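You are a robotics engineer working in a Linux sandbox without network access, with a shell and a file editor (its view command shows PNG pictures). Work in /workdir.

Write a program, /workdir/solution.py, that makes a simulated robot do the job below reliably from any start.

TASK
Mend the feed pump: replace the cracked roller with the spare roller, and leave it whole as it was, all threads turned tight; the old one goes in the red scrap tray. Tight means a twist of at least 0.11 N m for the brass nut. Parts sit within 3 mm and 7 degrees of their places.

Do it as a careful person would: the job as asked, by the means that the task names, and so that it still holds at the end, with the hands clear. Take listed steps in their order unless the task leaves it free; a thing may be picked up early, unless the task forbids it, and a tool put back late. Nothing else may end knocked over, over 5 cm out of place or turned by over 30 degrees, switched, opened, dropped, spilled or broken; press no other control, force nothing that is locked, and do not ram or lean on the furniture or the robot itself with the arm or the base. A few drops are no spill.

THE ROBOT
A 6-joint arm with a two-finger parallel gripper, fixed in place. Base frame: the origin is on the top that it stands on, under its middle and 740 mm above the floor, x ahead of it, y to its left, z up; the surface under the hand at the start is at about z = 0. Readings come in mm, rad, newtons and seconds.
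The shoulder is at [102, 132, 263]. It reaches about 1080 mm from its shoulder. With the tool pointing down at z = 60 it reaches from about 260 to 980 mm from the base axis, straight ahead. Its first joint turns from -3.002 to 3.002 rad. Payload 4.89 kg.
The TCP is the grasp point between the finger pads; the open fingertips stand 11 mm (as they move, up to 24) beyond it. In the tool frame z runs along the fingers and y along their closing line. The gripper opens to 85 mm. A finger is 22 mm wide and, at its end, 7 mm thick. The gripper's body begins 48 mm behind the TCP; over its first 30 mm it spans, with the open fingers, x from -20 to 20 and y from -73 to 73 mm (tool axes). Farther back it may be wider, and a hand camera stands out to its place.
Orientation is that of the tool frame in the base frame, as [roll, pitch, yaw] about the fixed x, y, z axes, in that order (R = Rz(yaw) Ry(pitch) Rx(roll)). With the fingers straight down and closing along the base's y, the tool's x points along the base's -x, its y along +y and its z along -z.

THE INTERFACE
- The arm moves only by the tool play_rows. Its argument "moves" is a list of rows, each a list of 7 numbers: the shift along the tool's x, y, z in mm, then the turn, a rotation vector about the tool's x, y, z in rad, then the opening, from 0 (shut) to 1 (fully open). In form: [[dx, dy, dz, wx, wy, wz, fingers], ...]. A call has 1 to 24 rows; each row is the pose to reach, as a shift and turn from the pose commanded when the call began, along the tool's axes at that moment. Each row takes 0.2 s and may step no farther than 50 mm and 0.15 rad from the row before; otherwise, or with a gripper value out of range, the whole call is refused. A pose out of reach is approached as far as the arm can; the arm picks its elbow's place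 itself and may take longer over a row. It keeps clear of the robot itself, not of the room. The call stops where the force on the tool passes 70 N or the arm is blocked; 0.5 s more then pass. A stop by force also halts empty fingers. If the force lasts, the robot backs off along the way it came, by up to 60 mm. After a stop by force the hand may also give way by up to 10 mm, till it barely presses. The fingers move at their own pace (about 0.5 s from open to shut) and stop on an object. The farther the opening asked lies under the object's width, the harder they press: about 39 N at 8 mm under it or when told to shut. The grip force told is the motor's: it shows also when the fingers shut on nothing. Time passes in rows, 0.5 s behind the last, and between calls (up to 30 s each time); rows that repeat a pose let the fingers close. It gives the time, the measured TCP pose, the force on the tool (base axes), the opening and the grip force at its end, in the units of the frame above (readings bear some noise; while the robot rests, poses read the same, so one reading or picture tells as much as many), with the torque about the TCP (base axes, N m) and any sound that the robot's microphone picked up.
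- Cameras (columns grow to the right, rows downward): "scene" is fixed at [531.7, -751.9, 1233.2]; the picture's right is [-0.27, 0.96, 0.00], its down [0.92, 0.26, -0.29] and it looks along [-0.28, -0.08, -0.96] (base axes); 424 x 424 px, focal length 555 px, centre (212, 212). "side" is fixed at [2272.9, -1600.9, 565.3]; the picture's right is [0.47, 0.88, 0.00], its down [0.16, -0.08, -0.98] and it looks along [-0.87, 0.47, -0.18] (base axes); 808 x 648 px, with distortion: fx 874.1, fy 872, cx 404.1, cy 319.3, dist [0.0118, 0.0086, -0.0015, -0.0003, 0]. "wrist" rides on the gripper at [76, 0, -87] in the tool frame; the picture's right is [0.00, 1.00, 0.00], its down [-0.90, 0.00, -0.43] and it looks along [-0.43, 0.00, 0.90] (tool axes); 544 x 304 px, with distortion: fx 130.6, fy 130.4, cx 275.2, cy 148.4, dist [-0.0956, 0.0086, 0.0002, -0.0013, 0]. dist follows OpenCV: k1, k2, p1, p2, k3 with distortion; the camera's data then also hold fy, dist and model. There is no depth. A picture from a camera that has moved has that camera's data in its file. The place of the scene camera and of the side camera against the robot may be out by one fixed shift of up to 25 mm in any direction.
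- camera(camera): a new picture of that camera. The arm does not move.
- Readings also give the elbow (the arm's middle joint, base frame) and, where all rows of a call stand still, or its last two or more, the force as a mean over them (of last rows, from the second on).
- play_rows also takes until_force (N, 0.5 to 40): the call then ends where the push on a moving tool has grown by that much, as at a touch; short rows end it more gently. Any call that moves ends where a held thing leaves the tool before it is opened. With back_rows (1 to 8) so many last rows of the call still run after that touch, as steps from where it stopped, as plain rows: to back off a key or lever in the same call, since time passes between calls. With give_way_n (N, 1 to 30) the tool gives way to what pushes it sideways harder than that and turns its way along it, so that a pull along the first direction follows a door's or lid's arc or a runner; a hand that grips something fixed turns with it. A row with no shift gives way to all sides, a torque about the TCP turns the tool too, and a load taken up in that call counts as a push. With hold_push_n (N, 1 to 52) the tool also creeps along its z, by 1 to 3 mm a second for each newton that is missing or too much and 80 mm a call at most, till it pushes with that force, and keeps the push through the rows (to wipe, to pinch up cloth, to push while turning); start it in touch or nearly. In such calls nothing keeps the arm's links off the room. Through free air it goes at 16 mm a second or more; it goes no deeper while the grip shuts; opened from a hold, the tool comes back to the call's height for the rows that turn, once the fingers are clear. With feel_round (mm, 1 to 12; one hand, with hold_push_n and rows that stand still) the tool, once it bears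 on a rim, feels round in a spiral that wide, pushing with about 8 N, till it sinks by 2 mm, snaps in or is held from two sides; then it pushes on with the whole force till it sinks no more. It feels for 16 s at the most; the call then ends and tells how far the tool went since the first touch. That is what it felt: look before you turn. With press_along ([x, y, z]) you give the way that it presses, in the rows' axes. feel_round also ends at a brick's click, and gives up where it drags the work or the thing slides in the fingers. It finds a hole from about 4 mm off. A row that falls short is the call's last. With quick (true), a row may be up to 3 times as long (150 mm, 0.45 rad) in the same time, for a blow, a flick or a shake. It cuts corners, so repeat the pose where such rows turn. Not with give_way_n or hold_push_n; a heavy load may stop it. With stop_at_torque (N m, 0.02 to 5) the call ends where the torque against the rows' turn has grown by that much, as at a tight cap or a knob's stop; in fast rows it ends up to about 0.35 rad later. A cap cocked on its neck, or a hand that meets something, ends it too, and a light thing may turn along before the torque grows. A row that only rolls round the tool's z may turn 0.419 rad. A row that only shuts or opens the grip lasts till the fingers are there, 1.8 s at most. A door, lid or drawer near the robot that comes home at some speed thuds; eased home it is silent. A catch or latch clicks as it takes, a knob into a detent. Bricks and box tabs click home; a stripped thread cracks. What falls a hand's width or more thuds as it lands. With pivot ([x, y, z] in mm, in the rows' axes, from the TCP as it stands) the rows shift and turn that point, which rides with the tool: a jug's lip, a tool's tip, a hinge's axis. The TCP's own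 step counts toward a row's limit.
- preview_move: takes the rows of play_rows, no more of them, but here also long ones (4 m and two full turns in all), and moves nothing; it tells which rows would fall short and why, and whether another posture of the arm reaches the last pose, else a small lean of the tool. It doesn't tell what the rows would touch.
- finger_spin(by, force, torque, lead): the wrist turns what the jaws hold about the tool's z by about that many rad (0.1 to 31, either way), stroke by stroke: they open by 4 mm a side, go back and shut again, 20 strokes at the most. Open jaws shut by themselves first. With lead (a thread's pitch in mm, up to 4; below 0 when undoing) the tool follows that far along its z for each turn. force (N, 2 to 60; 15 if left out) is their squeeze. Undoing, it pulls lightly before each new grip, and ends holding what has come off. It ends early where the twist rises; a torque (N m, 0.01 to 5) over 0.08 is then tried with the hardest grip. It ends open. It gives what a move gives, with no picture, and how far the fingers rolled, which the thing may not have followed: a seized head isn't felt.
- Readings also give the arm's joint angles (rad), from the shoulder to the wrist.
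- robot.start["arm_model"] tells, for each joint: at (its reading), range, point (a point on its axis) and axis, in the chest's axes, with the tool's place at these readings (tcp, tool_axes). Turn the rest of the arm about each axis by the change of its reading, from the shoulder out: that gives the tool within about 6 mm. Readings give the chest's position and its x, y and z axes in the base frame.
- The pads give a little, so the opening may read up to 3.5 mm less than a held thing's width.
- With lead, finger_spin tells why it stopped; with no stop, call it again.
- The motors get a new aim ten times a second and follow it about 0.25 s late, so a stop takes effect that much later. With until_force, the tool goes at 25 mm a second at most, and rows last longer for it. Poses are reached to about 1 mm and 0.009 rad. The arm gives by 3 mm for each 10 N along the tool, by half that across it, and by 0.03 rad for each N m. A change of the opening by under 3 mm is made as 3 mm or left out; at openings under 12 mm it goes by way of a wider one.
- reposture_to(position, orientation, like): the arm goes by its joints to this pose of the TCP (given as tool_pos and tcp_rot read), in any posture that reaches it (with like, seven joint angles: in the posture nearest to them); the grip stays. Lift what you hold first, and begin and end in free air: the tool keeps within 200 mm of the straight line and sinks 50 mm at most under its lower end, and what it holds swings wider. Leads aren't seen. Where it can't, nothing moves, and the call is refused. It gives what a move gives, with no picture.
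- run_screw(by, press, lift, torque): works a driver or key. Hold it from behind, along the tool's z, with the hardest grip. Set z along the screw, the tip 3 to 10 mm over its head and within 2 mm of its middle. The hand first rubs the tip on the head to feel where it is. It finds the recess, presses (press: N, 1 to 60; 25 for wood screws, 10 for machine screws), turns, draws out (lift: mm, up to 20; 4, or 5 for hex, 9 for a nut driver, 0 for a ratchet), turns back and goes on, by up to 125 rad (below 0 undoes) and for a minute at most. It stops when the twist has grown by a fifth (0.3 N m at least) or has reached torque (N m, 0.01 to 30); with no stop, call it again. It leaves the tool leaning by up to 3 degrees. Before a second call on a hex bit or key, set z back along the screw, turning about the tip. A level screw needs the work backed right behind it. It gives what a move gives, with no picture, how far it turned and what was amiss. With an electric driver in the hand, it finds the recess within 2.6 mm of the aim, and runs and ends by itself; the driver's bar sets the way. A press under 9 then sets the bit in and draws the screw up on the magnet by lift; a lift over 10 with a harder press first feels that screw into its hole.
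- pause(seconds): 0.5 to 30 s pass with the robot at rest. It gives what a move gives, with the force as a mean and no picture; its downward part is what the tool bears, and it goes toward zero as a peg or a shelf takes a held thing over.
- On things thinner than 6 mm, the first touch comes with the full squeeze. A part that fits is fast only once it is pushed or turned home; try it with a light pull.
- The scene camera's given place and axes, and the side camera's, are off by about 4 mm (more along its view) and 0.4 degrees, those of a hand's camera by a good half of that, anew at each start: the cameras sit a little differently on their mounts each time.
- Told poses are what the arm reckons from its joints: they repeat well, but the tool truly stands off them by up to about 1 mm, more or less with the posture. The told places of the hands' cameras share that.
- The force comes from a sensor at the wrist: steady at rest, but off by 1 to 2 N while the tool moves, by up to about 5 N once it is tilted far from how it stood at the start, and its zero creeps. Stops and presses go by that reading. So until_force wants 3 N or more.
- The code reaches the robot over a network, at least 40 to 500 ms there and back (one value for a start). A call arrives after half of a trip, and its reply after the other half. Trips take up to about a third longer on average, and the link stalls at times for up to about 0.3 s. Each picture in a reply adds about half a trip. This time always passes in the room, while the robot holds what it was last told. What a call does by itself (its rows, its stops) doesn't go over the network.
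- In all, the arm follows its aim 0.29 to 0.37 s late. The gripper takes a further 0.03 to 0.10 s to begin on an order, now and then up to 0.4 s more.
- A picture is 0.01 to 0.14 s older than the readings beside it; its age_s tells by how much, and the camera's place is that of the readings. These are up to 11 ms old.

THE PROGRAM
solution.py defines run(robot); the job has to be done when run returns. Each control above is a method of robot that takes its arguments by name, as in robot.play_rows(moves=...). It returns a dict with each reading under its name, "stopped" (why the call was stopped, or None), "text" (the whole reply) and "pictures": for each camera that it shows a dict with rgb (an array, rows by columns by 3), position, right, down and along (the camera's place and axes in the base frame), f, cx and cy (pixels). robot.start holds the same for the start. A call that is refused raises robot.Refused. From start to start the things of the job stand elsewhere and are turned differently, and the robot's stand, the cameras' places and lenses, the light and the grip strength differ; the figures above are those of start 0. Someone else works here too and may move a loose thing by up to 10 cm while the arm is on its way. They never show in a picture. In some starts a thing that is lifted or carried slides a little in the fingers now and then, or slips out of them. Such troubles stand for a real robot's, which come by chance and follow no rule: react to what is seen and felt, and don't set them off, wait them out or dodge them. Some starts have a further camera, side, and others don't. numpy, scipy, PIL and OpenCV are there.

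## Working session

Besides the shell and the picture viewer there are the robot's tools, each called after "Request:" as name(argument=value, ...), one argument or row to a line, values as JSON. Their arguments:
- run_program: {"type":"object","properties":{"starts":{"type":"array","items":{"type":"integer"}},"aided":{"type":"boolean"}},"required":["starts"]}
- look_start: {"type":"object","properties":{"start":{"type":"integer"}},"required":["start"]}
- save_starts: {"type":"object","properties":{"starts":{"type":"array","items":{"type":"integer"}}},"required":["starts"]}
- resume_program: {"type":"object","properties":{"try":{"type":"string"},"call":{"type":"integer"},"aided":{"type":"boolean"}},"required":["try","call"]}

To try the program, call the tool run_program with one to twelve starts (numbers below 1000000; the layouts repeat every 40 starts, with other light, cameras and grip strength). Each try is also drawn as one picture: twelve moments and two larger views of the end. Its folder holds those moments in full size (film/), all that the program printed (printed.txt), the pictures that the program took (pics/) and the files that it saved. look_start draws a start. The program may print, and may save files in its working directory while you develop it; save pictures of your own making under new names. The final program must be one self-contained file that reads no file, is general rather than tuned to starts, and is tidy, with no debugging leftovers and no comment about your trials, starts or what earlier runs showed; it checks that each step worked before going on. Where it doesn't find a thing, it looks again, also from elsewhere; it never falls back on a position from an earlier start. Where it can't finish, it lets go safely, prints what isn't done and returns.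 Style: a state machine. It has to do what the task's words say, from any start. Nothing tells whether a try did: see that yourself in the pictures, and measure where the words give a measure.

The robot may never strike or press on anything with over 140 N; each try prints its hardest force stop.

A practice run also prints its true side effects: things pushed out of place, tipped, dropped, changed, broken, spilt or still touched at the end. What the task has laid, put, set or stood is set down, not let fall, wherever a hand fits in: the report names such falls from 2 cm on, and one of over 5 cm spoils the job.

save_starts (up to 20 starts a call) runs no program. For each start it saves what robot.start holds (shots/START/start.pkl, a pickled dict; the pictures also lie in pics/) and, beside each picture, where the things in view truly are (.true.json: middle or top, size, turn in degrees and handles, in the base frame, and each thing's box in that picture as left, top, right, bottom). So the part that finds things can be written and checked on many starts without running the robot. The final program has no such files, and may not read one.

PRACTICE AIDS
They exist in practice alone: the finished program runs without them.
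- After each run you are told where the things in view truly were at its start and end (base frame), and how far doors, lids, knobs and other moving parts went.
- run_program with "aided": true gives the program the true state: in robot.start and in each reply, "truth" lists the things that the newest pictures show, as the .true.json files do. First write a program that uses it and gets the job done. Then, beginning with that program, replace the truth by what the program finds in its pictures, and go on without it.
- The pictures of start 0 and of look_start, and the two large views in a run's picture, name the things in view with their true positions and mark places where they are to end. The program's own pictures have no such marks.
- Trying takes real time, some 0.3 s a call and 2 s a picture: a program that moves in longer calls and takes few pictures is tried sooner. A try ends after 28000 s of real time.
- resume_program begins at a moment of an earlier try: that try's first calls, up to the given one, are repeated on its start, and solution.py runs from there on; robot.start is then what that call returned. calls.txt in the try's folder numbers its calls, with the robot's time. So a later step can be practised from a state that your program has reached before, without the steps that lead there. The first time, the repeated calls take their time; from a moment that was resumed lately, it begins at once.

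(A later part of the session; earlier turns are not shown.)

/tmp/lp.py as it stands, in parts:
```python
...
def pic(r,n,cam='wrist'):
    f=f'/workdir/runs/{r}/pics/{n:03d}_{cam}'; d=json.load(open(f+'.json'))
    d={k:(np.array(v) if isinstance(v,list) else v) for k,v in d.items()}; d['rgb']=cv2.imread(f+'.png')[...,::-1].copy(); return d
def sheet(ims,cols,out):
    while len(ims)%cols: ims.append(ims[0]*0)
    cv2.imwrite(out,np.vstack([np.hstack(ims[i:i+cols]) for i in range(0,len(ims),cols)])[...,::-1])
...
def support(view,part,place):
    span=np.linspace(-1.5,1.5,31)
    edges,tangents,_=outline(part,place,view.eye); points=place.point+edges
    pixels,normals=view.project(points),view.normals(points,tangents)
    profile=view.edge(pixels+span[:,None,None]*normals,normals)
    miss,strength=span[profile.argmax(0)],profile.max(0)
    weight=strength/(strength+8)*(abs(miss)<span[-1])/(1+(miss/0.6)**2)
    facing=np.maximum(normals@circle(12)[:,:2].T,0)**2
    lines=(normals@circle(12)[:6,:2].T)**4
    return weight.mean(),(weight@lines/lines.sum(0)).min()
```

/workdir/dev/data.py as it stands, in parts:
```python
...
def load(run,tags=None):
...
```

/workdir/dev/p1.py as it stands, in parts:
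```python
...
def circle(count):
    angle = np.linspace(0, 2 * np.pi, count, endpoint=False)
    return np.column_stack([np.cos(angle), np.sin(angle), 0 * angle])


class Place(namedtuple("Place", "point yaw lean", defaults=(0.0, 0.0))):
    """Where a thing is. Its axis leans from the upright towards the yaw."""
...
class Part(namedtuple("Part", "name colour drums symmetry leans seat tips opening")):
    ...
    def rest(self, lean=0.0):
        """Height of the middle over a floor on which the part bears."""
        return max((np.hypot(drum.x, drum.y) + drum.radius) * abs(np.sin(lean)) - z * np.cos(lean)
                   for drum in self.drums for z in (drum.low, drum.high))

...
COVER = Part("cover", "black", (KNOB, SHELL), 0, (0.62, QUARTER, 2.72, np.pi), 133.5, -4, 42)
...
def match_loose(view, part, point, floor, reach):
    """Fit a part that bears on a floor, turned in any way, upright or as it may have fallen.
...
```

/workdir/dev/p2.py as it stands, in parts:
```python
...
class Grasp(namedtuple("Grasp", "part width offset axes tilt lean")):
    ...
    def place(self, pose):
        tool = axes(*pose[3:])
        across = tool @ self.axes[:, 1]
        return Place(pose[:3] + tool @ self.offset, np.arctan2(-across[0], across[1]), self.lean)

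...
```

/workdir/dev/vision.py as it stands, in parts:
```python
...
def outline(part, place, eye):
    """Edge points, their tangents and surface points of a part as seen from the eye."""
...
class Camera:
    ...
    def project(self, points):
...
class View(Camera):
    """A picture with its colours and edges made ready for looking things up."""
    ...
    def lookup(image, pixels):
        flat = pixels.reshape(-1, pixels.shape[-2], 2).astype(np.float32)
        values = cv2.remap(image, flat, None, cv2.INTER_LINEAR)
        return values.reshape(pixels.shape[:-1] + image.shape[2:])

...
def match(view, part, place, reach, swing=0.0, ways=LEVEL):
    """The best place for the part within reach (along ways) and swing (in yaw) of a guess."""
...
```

View /tmp/s12b.png

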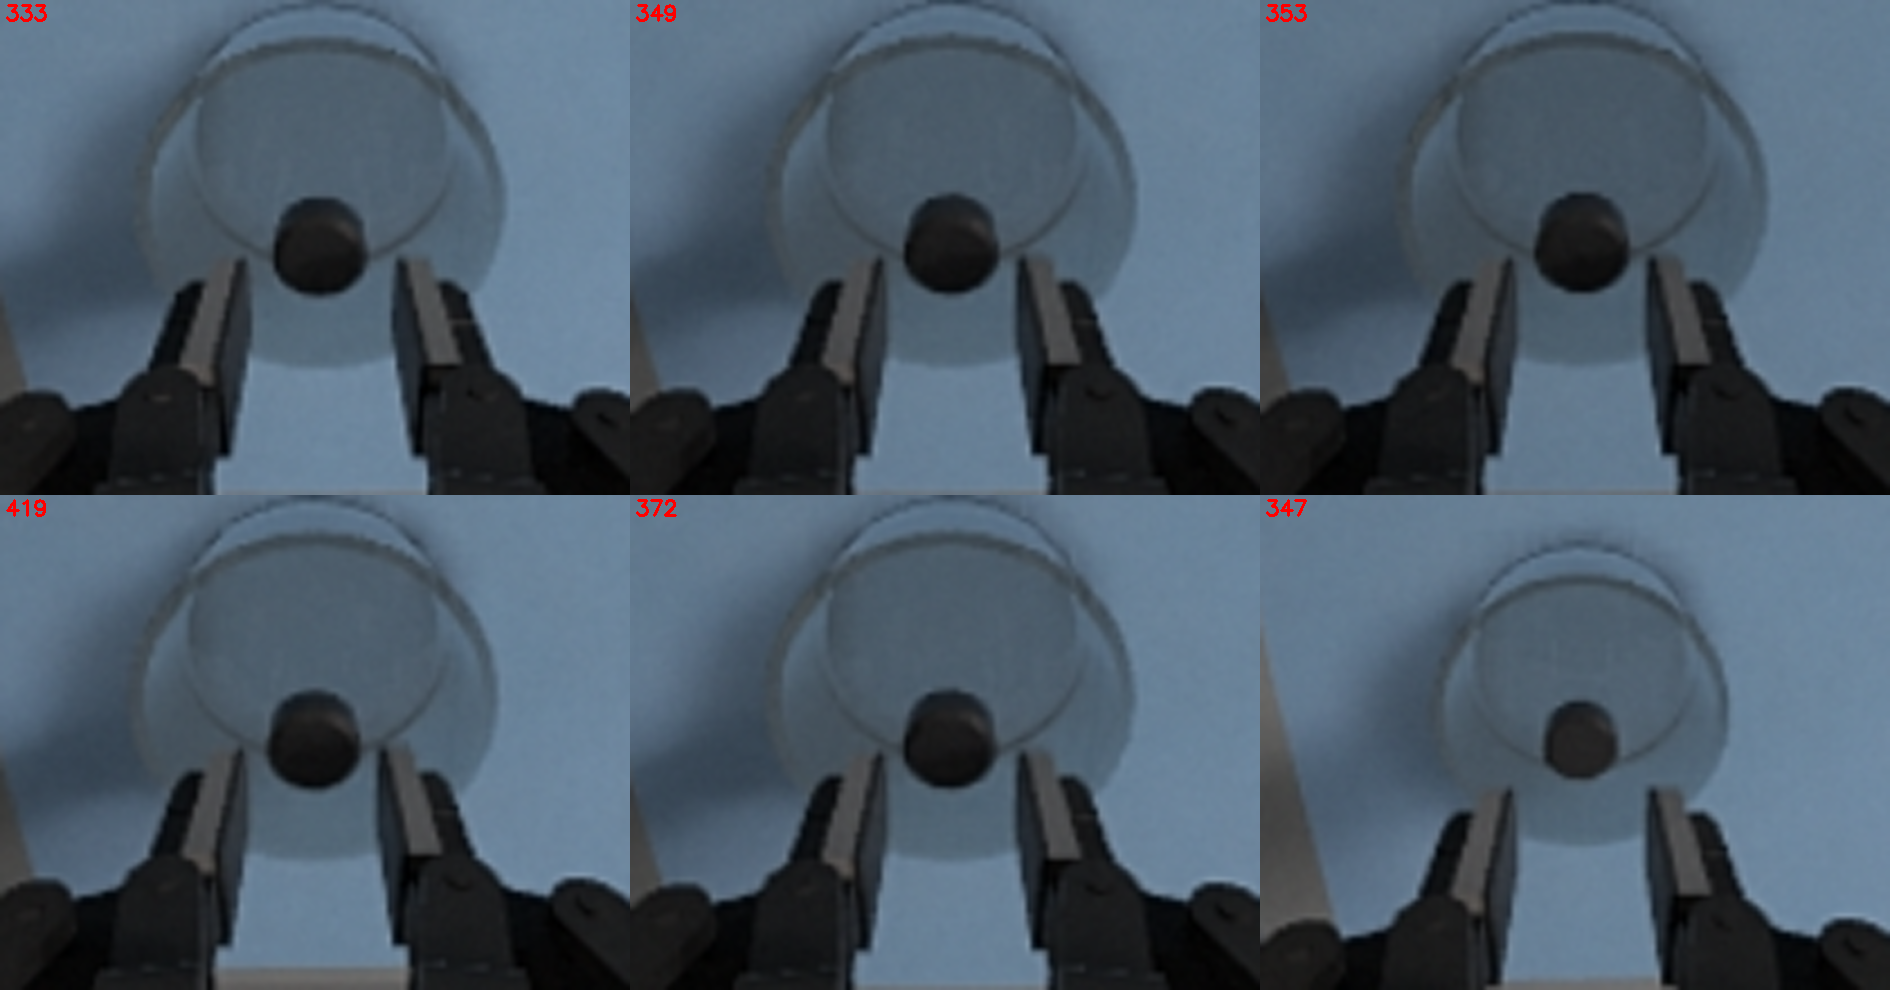

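```bash
cd /workdir; cat > /tmp/c12c.py <<'E'
exec(open('/tmp/lp.py').read())
r='042_start5012'
ims=[]
for n in [333,349,353,419,372,347]:
    p=pic(r,n); v=View(p)
    pt=np.array([522,-748,78.5]) if n<400 else np.array([526,-763,78.5])
    u=v.project(pt[None])[0].astype(int)
    x0,y0=u[0]-70,max(u[1]-70,0); Z=5
    crop=cv2.resize(np.clip(p['rgb'][y0:y0+110,x0:x0+140]*1.6,0,255).astype(np.uint8),None,fx=Z,fy=Z,interpolation=cv2.INTER_CUBIC)
    for lean,col in ((0,(0,255,0)),(0.62,(255,0,0))):
        z=COVER.rest(lean)
        guess=Place(v.eye+(pt-v.eye)*(z-v.eye[2])/(pt[2]-v.eye[2]),0.0,lean)
        s=match(v,COVER,guess,12,np.pi if lean%np.pi else 0)
        e,t,su=outline(COVER,s.place,v.eye)
        for q in v.project(s.place.point+e): cv2.circle(crop,tuple((((q-[x0,y0])+.5)*Z).astype(int).tolist()),2,col,-1)
        if not lean:
            px=v.project(s.place.point+su)
            print(n,s.place.point.round(1),'tint',lookup(v.tint,px).mean(0),'strength',np.linalg.norm(lookup(v.tint,px),axis=1).round(2),'light',lookup(v.light,px).mean().round(2),'mat',v.mat_tint, 'rgb',lookup(p['rgb'].astype(np.float32),px).mean(0))
    cv2.putText(crop,str(n),(5,20),0,0.7,(255,0,0),2); ims.append(crop)
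sheet(ims,3,'/tmp/s12c.png')
E
python3 /tmp/c12c.py; ls runs; for r in runs/*start*; do echo $r $(ls $r/pics 2>/dev/null | wc -l); done | awk '$2>0'
```

```text
333 [ 521.6 -746.8   78.5] tint [-0.01  0.01] strength [0.02 0.   0.01 0.02 0.01 0.01 0.01 0.02 0.01 0.01 0.03 0.05 0.07 0.07] light -1.65 mat [-0.2   0.15] rgb [21.11 21.22 21.59]
349 [ 519.1 -745.    78.5] tint [0.01 0.01] strength [0.02 0.01 0.01 0.03 0.02 0.03 0.03 0.02 0.02 0.01 0.01 0.04 0.03 0.04] light -1.6 mat [-0.2   0.15] rgb [21.24 20.89 21.34]
353 [ 521.7 -747.1   78.5] tint [-0.02  0.01] strength [0.03 0.01 0.03 0.03 0.04 0.03 0.01 0.01 0.02 0.02 0.04 0.09 0.09 0.08] light -1.7 mat [-0.2   0.15] rgb [17.55 17.68 17.95]
419 [ 525.2 -761.1   78.5] tint [0.01 0.01] strength [0.01 0.04 0.03 0.   0.01 0.02 0.02 0.01 0.02 0.02 0.01 0.01 0.06 0.03] light -1.67 mat [-0.2   0.15] rgb [20.07 19.76 20.33]
372 [ 519.3 -744.9   78.5] tint [0.01 0.01] strength [0.02 0.05 0.07 0.05 0.02 0.02 0.02 0.01 0.   0.02 0.04 0.01 0.01 0.05] light -1.58 mat [-0.2   0.15] rgb [21.92 21.49 21.97]
347 [ 521.2 -747.3   78.5] tint [ 0.01 -0.  ] strength [0.   0.02 0.02 0.02 0.01 0.01 0.02 0.03 0.02 0.02 0.01 0.03 0.02 0.02] light -1.21 mat [-0.2   0.15] rgb [35.23 34.62 34.96]
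003_start19
004_start19
005_start19
006_start19
007_start19
008_start1
008_start10
008_start15
008_start2
008_start28
008_start3
008_start30
008_start33
008_start35
008_start38
008_start4
008_start8
009_start1
009_start19
009_start23
009_start26
009_start3
009_start7
010_start40
010_start42
010_start44
010_start46
010_start49
010_start50
010_start52
010_start56
010_start65
010_start67
010_start69
010_start71
011_start19
011_start3
012_start14
012_start17
012_start19
012_start28
012_start30
012_start33
012_start35
012_start8
013_start14
013_start20
013_start28
013_start30
013_start33
013_start8
014_start11
014_start12
014_start14
014_start17
014_start35
014_start5
014_start6
014_start9
015_start100
015_start101
015_start102
015_start103
015_start104
015_start105
015_start106
015_start107
015_start108
015_start109
017_start0
017_start10
017_start101
017_start11
017_start12
017_start2
017_start3
017_start4
017_start5
017_start6
017_start7
017_start9
018_start13
018_start14
018_start15
018_start16
018_start17
018_start18
018_start19
018_start20
018_start21
018_start22
018_start23
018_start24
019_start1001
019_start1003
019_start1005
019_start1025
019_start1027
019_start1029
019_start1031
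019_start1032
019_start1034
019_start1036
019_start1037
019_start1039
020_start21
021_start0
021_start10
021_start11
021_start2
021_start3
021_start6
021_start7
021_start9
022_start0
022_start10
022_start11
022_start2
022_start3
022_start6
022_start7
022_start9
023_start2
024_start10
025_start13
025_start15
025_start16
025_start18
025_start20
025_start22
025_start24
025_start26
026_start18
027_start24
028_start15
029_start2000
029_start2001
029_start2005
029_start2008
029_start2009
029_start2015
029_start2017
029_start2020
029_start2028
029_start2030
029_start2033
029_start2038
030_start2002
030_start2004
030_start2010
030_start2012
030_start2014
030_start2019
030_start2025
030_start2027
030_start2035
030_start2039
030_start2070
030_start2073
034_start2019
035_start2019
035_start205
035_start217
035_start27
036_start3011
036_start3014
036_start3017
036_start3024
036_start4003
036_start4006
036_start4007
036_start4013
036_start4016
036_start4018
036_start4021
036_start4022
037_start4013
038_start0
038_start1
038_start10
038_start13
038_start16
038_start2
038_start3
038_start4
038_start5
038_start6
038_start7
038_start9
039_start4016
040_start4019
040_start4023
040_start4024
040_start4026
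040_start4029
040_start4031
040_start4032
040_start4034
040_start4036
040_start4037
040_start4053
040_start4056
041_start16
041_start29
041_start34
041_start7
042_start5000
042_start5002
042_start5004
042_start5008
042_start5009
042_start5010
042_start5012
042_start5015
042_start5020
042_start5028
042_start5033
042_start5034
runs/042_start5000 102
runs/042_start5002 100
runs/042_start5004 100
runs/042_start5008 100
runs/042_start5009 100
runs/042_start5010 100
runs/042_start5012 164
runs/042_start5015 100
runs/042_start5020 100
runs/042_start5028 118
runs/042_start5033 116
runs/042_start5034 102
```

View /tmp/s12c.png

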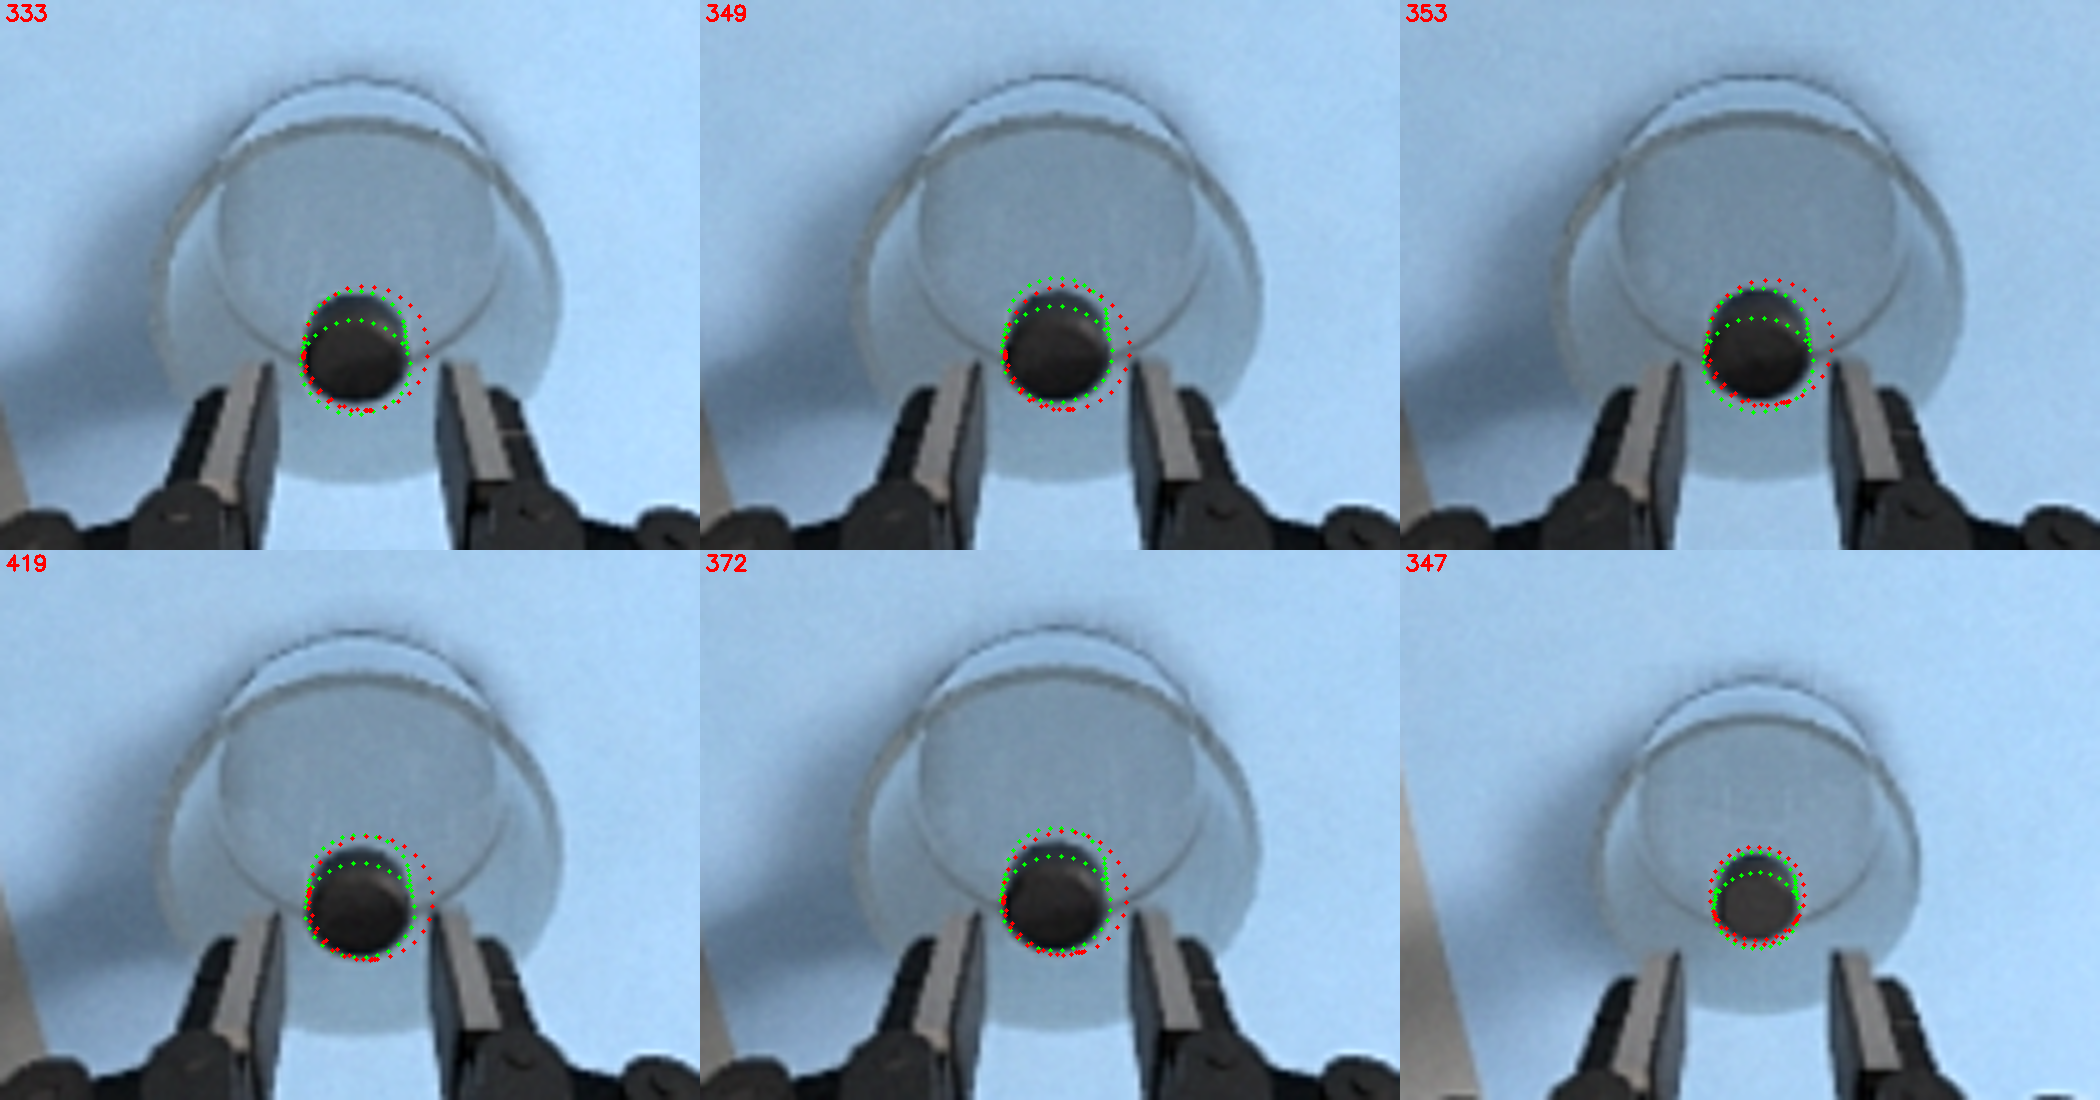

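```bash
cd /workdir; cat > /tmp/c12.py <<'E'
exec(open('/tmp/lp.py').read())
r='042_start5012'
for n in [333,347,349,353,366,368,372,385,387,391,394,412,415,419]:
    p=pic(r,n); v=View(p)
    pt=np.array([521,-747,78.5]) if n<400 else np.array([526,-763,78.5])
    out=[]
    for lean in (0,*COVER.leans):
        z=COVER.rest(lean)
        guess=Place(v.eye+(pt-v.eye)*(z-v.eye[2])/(pt[2]-v.eye[2]),0.0,lean)
        s=match(v,COVER,guess,8,np.pi if lean%np.pi else 0)
        out.append(f"{lean:.2f}:e{s.edge:.2f} c{s.colour:.2f} s{s.score:.2f}{'*' if s.sure else ' '}")
    s=match_loose(v,COVER,pt,0,8)
    print(n,' | '.join(out),'->',s.place.lean,s.place.point.round(),s.sure)
E
python3 /tmp/c12.py; python3 - <<'E'
import json
for x in json.load(open('/workdir/shots/12/pics/000_scene.true.json'))['things']:
    if 'cover' in x['name']: print(x)
E
ls /workdir/runs/042_start5012 /workdir/runs/042_start5028 /workdir/dev; cat /workdir/runs/042_start5028/printed.txt
```

```text
333 0.00:e0.31 c1.00 s0.31* | 0.62:e0.32 c1.00 s0.32* | 1.57:e0.18 c0.87 s0.15  | 2.72:e0.28 c0.56 s0.16  | 3.14:e0.13 c0.70 s0.09  -> 0.62 [ 517. -740.   93.] True
347 0.00:e0.39 c1.00 s0.39* | 0.62:e0.38 c1.00 s0.38* | 1.57:e0.19 c0.85 s0.16  | 2.72:e0.20 c0.58 s0.12  | 3.14:e0.15 c0.56 s0.08  -> 0.62 [ 516. -742.   93.] True
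349 0.00:e0.32 c1.00 s0.32* | 0.62:e0.44 c0.96 s0.42* | 1.57:e0.16 c0.85 s0.13  | 2.72:e0.15 c0.68 s0.10  | 3.14:e0.19 c0.66 s0.13  -> 0.62 [ 514. -740.   93.] True
353 0.00:e0.36 c0.97 s0.34* | 0.62:e0.31 c1.00 s0.31* | 1.57:e0.16 c0.91 s0.15  | 2.72:e0.20 c0.74 s0.15  | 3.14:e0.14 c0.67 s0.09  -> 0.0 [ 522. -747.   78.] True
366 0.00:e0.37 c1.00 s0.37* | 0.62:e0.37 c0.99 s0.37* | 1.57:e0.22 c0.85 s0.19  | 2.72:e0.17 c0.71 s0.12  | 3.14:e0.10 c0.59 s0.06  -> 0.62 [ 516. -741.   93.] True
368 0.00:e0.37 c1.00 s0.37* | 0.62:e0.36 c1.00 s0.36* | 1.57:e0.21 c0.84 s0.18  | 2.72:e0.17 c0.70 s0.12  | 3.14:e0.11 c0.56 s0.06  -> 0.62 [ 516. -742.   93.] True
372 0.00:e0.32 c1.00 s0.32* | 0.62:e0.38 c0.95 s0.36* | 1.57:e0.19 c0.85 s0.16  | 2.72:e0.17 c0.69 s0.12  | 3.14:e0.18 c0.62 s0.12  -> 0.62 [ 514. -740.   93.] True
385 0.00:e0.36 c1.00 s0.36* | 0.62:e0.36 c1.00 s0.35* | 1.57:e0.27 c0.85 s0.23* | 2.72:e0.20 c0.60 s0.12  | 3.14:e0.09 c0.57 s0.05  -> 0.62 [ 516. -742.   93.] True
387 0.00:e0.38 c1.00 s0.38* | 0.62:e0.38 c1.00 s0.38* | 1.57:e0.21 c0.83 s0.17  | 2.72:e0.17 c0.74 s0.13  | 3.14:e0.17 c0.53 s0.09  -> 0.62 [ 516. -742.   93.] True
391 0.00:e0.37 c1.00 s0.37* | 0.62:e0.31 c1.00 s0.31* | 1.57:e0.20 c0.87 s0.17  | 2.72:e0.18 c0.71 s0.13  | 3.14:e0.15 c0.53 s0.08  -> 0.0 [ 520. -747.   78.] True
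394 0.00:e0.34 c1.00 s0.34* | 0.62:e0.43 c0.97 s0.42* | 1.57:e0.18 c0.84 s0.15  | 2.72:e0.27 c0.52 s0.14  | 3.14:e0.16 c0.72 s0.11  -> 0.62 [ 515. -740.   93.] True
412 0.00:e0.42 c1.00 s0.42* | 0.62:e0.25 c1.00 s0.25* | 1.57:e0.20 c0.84 s0.17  | 2.72:e0.23 c0.54 s0.13  | 3.14:e0.15 c0.43 s0.06  -> 0.0 [ 528. -766.   78.] True
415 0.00:e0.39 c1.00 s0.39* | 0.62:e0.30 c1.00 s0.30* | 1.57:e0.17 c0.85 s0.14  | 2.72:e0.18 c0.70 s0.13  | 3.14:e0.15 c0.51 s0.07  -> 0.0 [ 526. -763.   78.] True
419 0.00:e0.27 c1.00 s0.27* | 0.62:e0.32 c0.99 s0.31* | 1.57:e0.17 c0.92 s0.16  | 2.72:e0.19 c0.70 s0.13  | 3.14:e0.14 c0.71 s0.10  -> 0.62 [ 521. -755.   93.] True
{'name': 'pump cover', 'centre': [654.0, -421.0, 98.0], 'size': [102.0, 102.0, 86.0], 'yaw': 45.0, 'tilt': 0, 'foot_top_z': [55.0, 141.0], 'box': [213, 201, 265, 254]}
/workdir/dev:
bak1
bak2
bak3
bak4
bak5
bak6
build.sh
cam.py
col.py
d.py
data.py
drop.py
dropcover.py
e1.py
e2.py
e3.py
e4.py
e5.py
e6.py
ev.py
hooks.py
k.py
lib.py
logged.py
m.py
mkresume.py
mont.py
motion.py
p1.py
p2.py
p3.py
pv.py
r.py
sim.py
slips.py
t.py
v1.py
v2.py
v3.py
vision.py
xblock.py
xcover.py
xdrop.py

/workdir/runs/042_start5012:
calls.txt
film
film.png
pics
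printed.txt
solution.py

/workdir/runs/042_start5028:
calls.txt
film
film.png
pics
printed.txt
solution.py
Could not take the cover off: the arm stopped on its way (stopped in row 3: the held thing left the tool; the commanded pose is now the measured one)
The pump is mended.
```

```bash
cd /workdir; grep -n "0.62" dev/bak*/p1.py | head; cat dev/xcover.py dev/dropcover.py dev/xdrop.py | head -120; cat dev/build.sh; cat dev/sim.py | head -80
```

```text
dev/bak2/p1.py:113:COVER = Part("cover", "black", (KNOB, SHELL), 0, (0.62, QUARTER, 2.72, np.pi), 133.5, -4, 42)
dev/bak3/p1.py:113:COVER = Part("cover", "black", (KNOB, SHELL), 0, (0.62, QUARTER, 2.72, np.pi), 133.5, -4, 42)
dev/bak4/p1.py:113:COVER = Part("cover", "black", (KNOB, SHELL), 0, (0.62, QUARTER, 2.72, np.pi), 133.5, -4, 42)
dev/bak5/p1.py:113:COVER = Part("cover", "black", (KNOB, SHELL), 0, (0.62, QUARTER, 2.72, np.pi), 133.5, -4, 42)
dev/bak6/p1.py:113:COVER = Part("cover", "black", (KNOB, SHELL), 0, (0.62, QUARTER, 2.72, np.pi), 133.5, -4, 42)

# experiment: let the cover go during its crossing
_rng = np.random.default_rng()
def _exp(self):
    arm, bench, R = self.arm, self.bench, self.robot
    for trial in range(5):
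        if COVER in bench.fitted:
            self.take(COVER, self.sight(COVER)); self.lift_out()
        else:
            self.fetch(COVER)
        top = raised(self.over_seat(), 10); self.travel(top)
        out = top + np.append(about_z(bench.frame.yaw) @ [-160, 0, 0], [0, 0])
        inbound = _rng.random() < 0.4
        a, b = (out, top) if inbound else (top, out)
        arm.move(a)
        d = _rng.uniform(15, 118); s = 160 - d if inbound else d
        k = max(1, int(round(s / 40))); way = (b - a) / 160
        poses = [a + way * min(160, s / k * i) for i in range(1, k + 3)]
        origin, tool = arm.aim
        rows = [[*map(float, (p[:3] - origin) @ tool), 0, 0, 0, 0.0 if i < k - 1 else (arm.width + 4) / 85] for i, p in enumerate(poses)]
        arm.reading = R.play_rows(moves=rows); arm.adopt_reading(); arm.opening = 42; self.grasp = None
        R.pause(seconds=3); arm.grip(42)
        arm.move(at_height(arm.pose, 300)); R.tag = 'after'
        self.look_round()
        t = R.truth['pump cover']; c = bench.frame.to_own(np.array(t['centre'], float))
        print('DROP', 'in' if inbound else 'out', round(d), '->', c.round().tolist(), 'tilt', t.get('tilt'), 'yaw', round(np.degrees(wrap(np.radians(t['yaw']) - bench.frame.yaw))), t)
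        R.note('STATEFILE', R.last['time_s'])
        if t.get('tilt', 0) < 3 and c[2] > 0:
            if np.hypot(*c[:2]) < 5: bench.fitted.add(COVER)
            continue
        if c[2] > 0:
            for off in ([0, 0], [-60, 0], [60, -40]):
                with contextlib.suppress(Trouble):
                    self.look_down(bench.frame.to_base([c[0] + off[0], c[1] + off[1], 0]), 215)
        break
    raise SystemExit
Job.remove_cover = _exp
_run = run
def run(robot):
    try: _run(robot)
    except SystemExit: pass

# forced drops, in the high part of a carry
import pickle as _pickle
_rng = np.random.default_rng()
_D = dict(job=None, count={}, total=0)
P_ROW, PER_PART, ONLY = 0.3, 3, (NUT, RETAINER, CRACKED, SPARE)
Job.TRIES = 7; NEAR, FAR = 8, 999
_init = Job.__init__
def _new_init(self, robot): _init(self, robot); _D['job'] = self
Job.__init__ = _new_init
_follow = Arm.follow
def _dropping(self, poses, **options):
    job = _D['job']; g = job.grasp
    import sys
    names = []; f = sys._getframe(1)
    while f: names.append(f.f_code.co_name); f = f.f_back
    if g is not None and not self.opening and not options and 'travel' in names and 'take' not in names and g.part in ONLY and _D['count'].get(g.part.name, 0) < PER_PART:
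        before = self.pose
        for k, p in enumerate(poses[:20]):
            q = g.place(p).point; step = np.linalg.norm((p - before)[:3]); before = p
            if q[2] - g.part.rest() > 50 and NEAR < apart(q, job.seat(g.part).point) < FAR and not g.tilt and _rng.random() < P_ROW * step / 40:
                _D['count'][g.part.name] = _D['count'].get(g.part.name, 0) + 1; origin, tool = self.aim
                ps = (poses + poses[-1:] * 3)[:k + 3]
                rows = [[*map(float, [*(p[:3] - origin) @ tool, *Rotation.from_matrix(tool.T @ axes(*p[3:])).as_rotvec()]), 0.0 if i < k + (k > 0 and _rng.random() < .5) else (self.width + 4) / 85] for i, p in enumerate(ps)]
                self.reading = self.robot.play_rows(moves=rows); self.adopt_reading()
                self.reading = self.robot.play_rows(moves=[[0] * 7] * 2)
                self.robot.note('DROP', g.part.name.replace(' ', '_'), job.bench.frame.to_own(q).round())
                return 'the held thing left the tool'
    return _follow(self, poses, **options)
Arm.follow = _dropping
P_ROW, PER_PART, ONLY, NEAR, FAR = 0.45, 4, (COVER,), 40, 135
STEPS[:] = [State.SURVEY, State.CALIBRATE] + [State.REMOVE_COVER, State.FIT_COVER] * 3 + [State.WITHDRAW, State.DONE]

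# experiment: how does a cover that is let go beside the pump end up, by way and speed of the hand?
def run(robot):
    _R[0] = robot = Logged(robot)
    rng = np.random.default_rng()
    job = Job(robot); arm = job.arm
    job.survey(); job.calibrate()
    job.take(COVER, job.sight(COVER)); job.lift_out()
    log = open('drops.txt', 'w')
    VAR = [(180, 32), (180, 10), (225, 10), (270, 10)]; k0 = rng.integers(4)
    for trial in range(12):
        angle, step = VAR[(k0 + trial) % 4]; s = rng.uniform(35, 125)
        way = about_z(job.bench.frame.yaw + np.radians(angle))[:, 0]
        origin, tool = arm.aim; n = max(int(round(s / step)), 1)
        rows = [[*map(float, (way * step * (i + 1)) @ tool), 0, 0, 0, 0.0 if i < n - 1 else (arm.width + 5) / 85] for i in range(n + (1 if step > 20 else 2))]
        arm.reading = robot.play_rows(moves=rows); stopped = arm.reading['stopped']
        arm.reading = robot.pause(seconds=5); arm.adopt_reading()
        robot.camera(camera='scene'); t = robot.truth['pump cover']
        own = job.bench.frame.to_own(np.array(t['centre'], float)).round().astype(int).tolist()
        log.write(f"{angle} {step} {n * step} {own[0]} {own[1]} {own[2]} {t.get('tilt')} {'S' if stopped else '-'}"); log.flush()
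        if own[2] < -50: log.write(' floor\n'); log.flush(); return
        for attempt in range(4):
            try:
                job.free_hand(); job.bench.pump = fit_pump(job.look_round(), job.bench.pump) or job.bench.pump
                if COVER not in job.bench.loose and job.in_seat(COVER):
                    job.bench.fitted.add(COVER); job.take(COVER, job.sight(COVER)); job.lift_out()
                else:
                    job.fetch(COVER); job.travel(raised(job.over_seat(), 10))
                break
            except Trouble as trouble:
                robot.note('TROUBLE', str(trouble)); log.write(f' [{str(trouble)[:30]}]')
        else:
            log.write(' LOST\n'); log.flush(); return
        log.write(' ok\n'); log.flush()
    job.park()
cd /workdir
cat dev/p1.py dev/p2.py dev/p3.py > /tmp/final.py
if [ "$1" = final ]; then cp /tmp/final.py solution.py; else cat /tmp/final.py dev/logged.py dev/hooks.py $2 > solution.py; fi
python3 -m py_compile solution.py; python3 -m pyflakes /tmp/final.py 2>/dev/null; wc -l /tmp/final.py
"""offline: the Job with a kinematic arm and perfect sight.  sim.py first last [moved-probability] [seed]"""
import sys,time,json,io,contextlib,traceback
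exec(open('/tmp/final.py').read())
np.set_printoptions(suppress=True,linewidth=200,precision=2)
FOOT={4:20,10:41,1:43,29:53,38:54}
import os
LYING=os.environ.get('LYING')
class W: pass
def things(s): return {x['name']:x for x in json.load(open(f'/workdir/shots/{s}/pics/000_scene.true.json'))['things']}
def caller(n=2): return sys._getframe(n).f_code.co_name
class FakeRobot:
    class Refused(Exception): pass
class Arm(Arm):
    def __init__(s,robot):
        s.opening=85.; s._w=85.; s.unloaded=0; s.heard=''; s.aim_at(tool_pose(np.array([598.,-29,353]),0.)); s.held=None
    position=property(lambda s:s.pose[:3].copy()); width=property(lambda s:s._w); push=0
    roll=property(lambda s:heading(s.pose)+np.pi-s.pose[3])
    def adopt_reading(s): pass
    def follow(s,poses,**o):
        W.rows+=len(poses)+3
        for p in poses:
            s.aim_at(p); J=W.job; B=J.bench
            if s.held:
                q=s.held.place(p).point; d=apart(q,W.at[s.held.part].point); W.at[s.held.part]=s.held.place(p)
                if q[2]-s.held.part.rest()>60: W.high[s.held.part.name[:3]]=round(W.high.get(s.held.part.name[:3],0)+d)
            if not B: continue
            a,over=arm_spheres(p); f=sys._getframe(1); names=[]
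            while f and f.f_code.co_name!='run': names.append(f.f_code.co_name); f=f.f_back
            tag=('/'.join(n for n in names[::-1] if n not in('move','travel'))[-50:],B.frame.to_own(p[:3]).round().astype(int).tolist(),round(float(wrap(p[3]-B.facing)),1),round(float(p[4]),2))
            if a is None or over>8: W.far=tag; continue
            keep=B.loose; B.loose={}
            g=(B.distance(a[:,:3])-41).min()
            if g<W.arm[0]: W.arm=(round(g),tag)
            h=hand_spheres(p,s._w)
            B.loose={k:v for k,v in W.at.items() if apart(v.point,W.F.point)>40 and apart(v.point,p)>(40 if k is not COVER else 90)}
            if apart(p,W.F.point)>45:
                g=(B.distance(h[:,:3])-h[:,3]).min()
                if g<W.hand[0]: W.hand=(round(g),tag)
            B.loose=keep
    def align(s,goal): s.follow(line(s.pose,raised(goal,8),30)+[goal])
    def lower(s,goal,force,step=2.):
        who=caller()
        goal=raised(goal,{'set_down':sys._getframe(1).f_locals.get('doubt'),'insert':4+0.6*force+8*(force==6 and who=='insert' and W.job.grasp.place(goal).lean==0 and W.at[NUT].lean==0 and (axes(*goal[3:])@W.job.grasp.axes)[2,2]>0 and not W.flip)}.get(who,0))
        s.follow(line(s.pose,goal,8)); return who!='take'
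    def drag(s,by,f): s.dragged=True
    def press(s,f): s.heard+='snap'
    def tug(s): return caller()!='unscrew'
    def grip(s,o):
        s.opening=o; s._w=o; s.held=None; W.rows+=5
        if not o:
            part=sys._getframe(1).f_locals.get('part',NUT); s._w=getattr(sys._getframe(1).f_locals.get('grasp'),'width',22)
            s.held=sys._getframe(1).f_locals.get('grasp') or W.job.grasp; s.dragged=False
        elif caller()=='set_down':
            g=sys._getframe(1).f_locals['grasp']; part=g.part; ax=(axes(*s.pose[3:])@g.axes)[:,2]; lean=np.arccos(np.clip(ax[2],-1,1)); q=W.at[part]
            if part is NUT: lean=0 if lean<1.04 else np.pi if lean>np.pi-1.04 else QUARTER; W.flip=False
            elif part in (SPARE,CRACKED): lean=QUARTER*(min(lean,np.pi-lean)>0.66)
            elif part is COVER: lean=0 if lean<0.8 else QUARTER if lean<1.95 else np.pi
            else: lean=0 if lean<1.1 or s.dragged else np.pi
            W.at[part]=Place(level(q.point,W.job.bench.floor(q.point)+part.rest(lean)),np.arctan2(ax[1],ax[0]) if lean==QUARTER else q.yaw,lean)
            W.parks.append((part.name[:3],*W.F.to_own(W.at[part].point)[:2].round().astype(int).tolist(),*(['L'] if lean else [])))
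        return s._w
    def roll_to(s,roll,pitch=0,**o): s.follow(line(s.pose,s.pose-[0,0,0,roll-s.roll,0],10)); return True
    def tighten(s,t): s.held=None; s.aim_at(raised(s.pose,-6)); return True
class FakeView:
    def __init__(s): s.picture=None
    def project(s,p): return p
    def colour_at(s,c,p): return np.eye(3)[W.pin][:,None]
Job.look=lambda s,c=None:FakeView()
def find_pump(s): s.look_from_high(W.F.point); return W.F
Job.find_pump=find_pump
def match(view,part,guess,reach,swing=0,ways=None):
    if part.name=='rotor': return Sighting(part,guess,.5,1)
    t=W.at[part]
    if t.lean<0.01: t=t._replace(lean=0.0)
    if not part.symmetry and not t.lean: t=t._replace(yaw=guess.yaw)
    elif part.symmetry: t=t._replace(yaw=guess.yaw+wrap(t.yaw-guess.yaw,part.symmetry))
    return Sighting(part,t,.5,1) if apart(t.point,guess.point)<reach+2 else Sighting(part,guess,0,0)
def match_loose(view,part,point,floor,reach): return match(view,part,Place(point),reach)
solve_mount=lambda s,h:(NO_CORRECTION,0)
spot_tray=lambda *a:W.F.to_base([270,-5,0]); fit_pump=lambda *a:W.F
```

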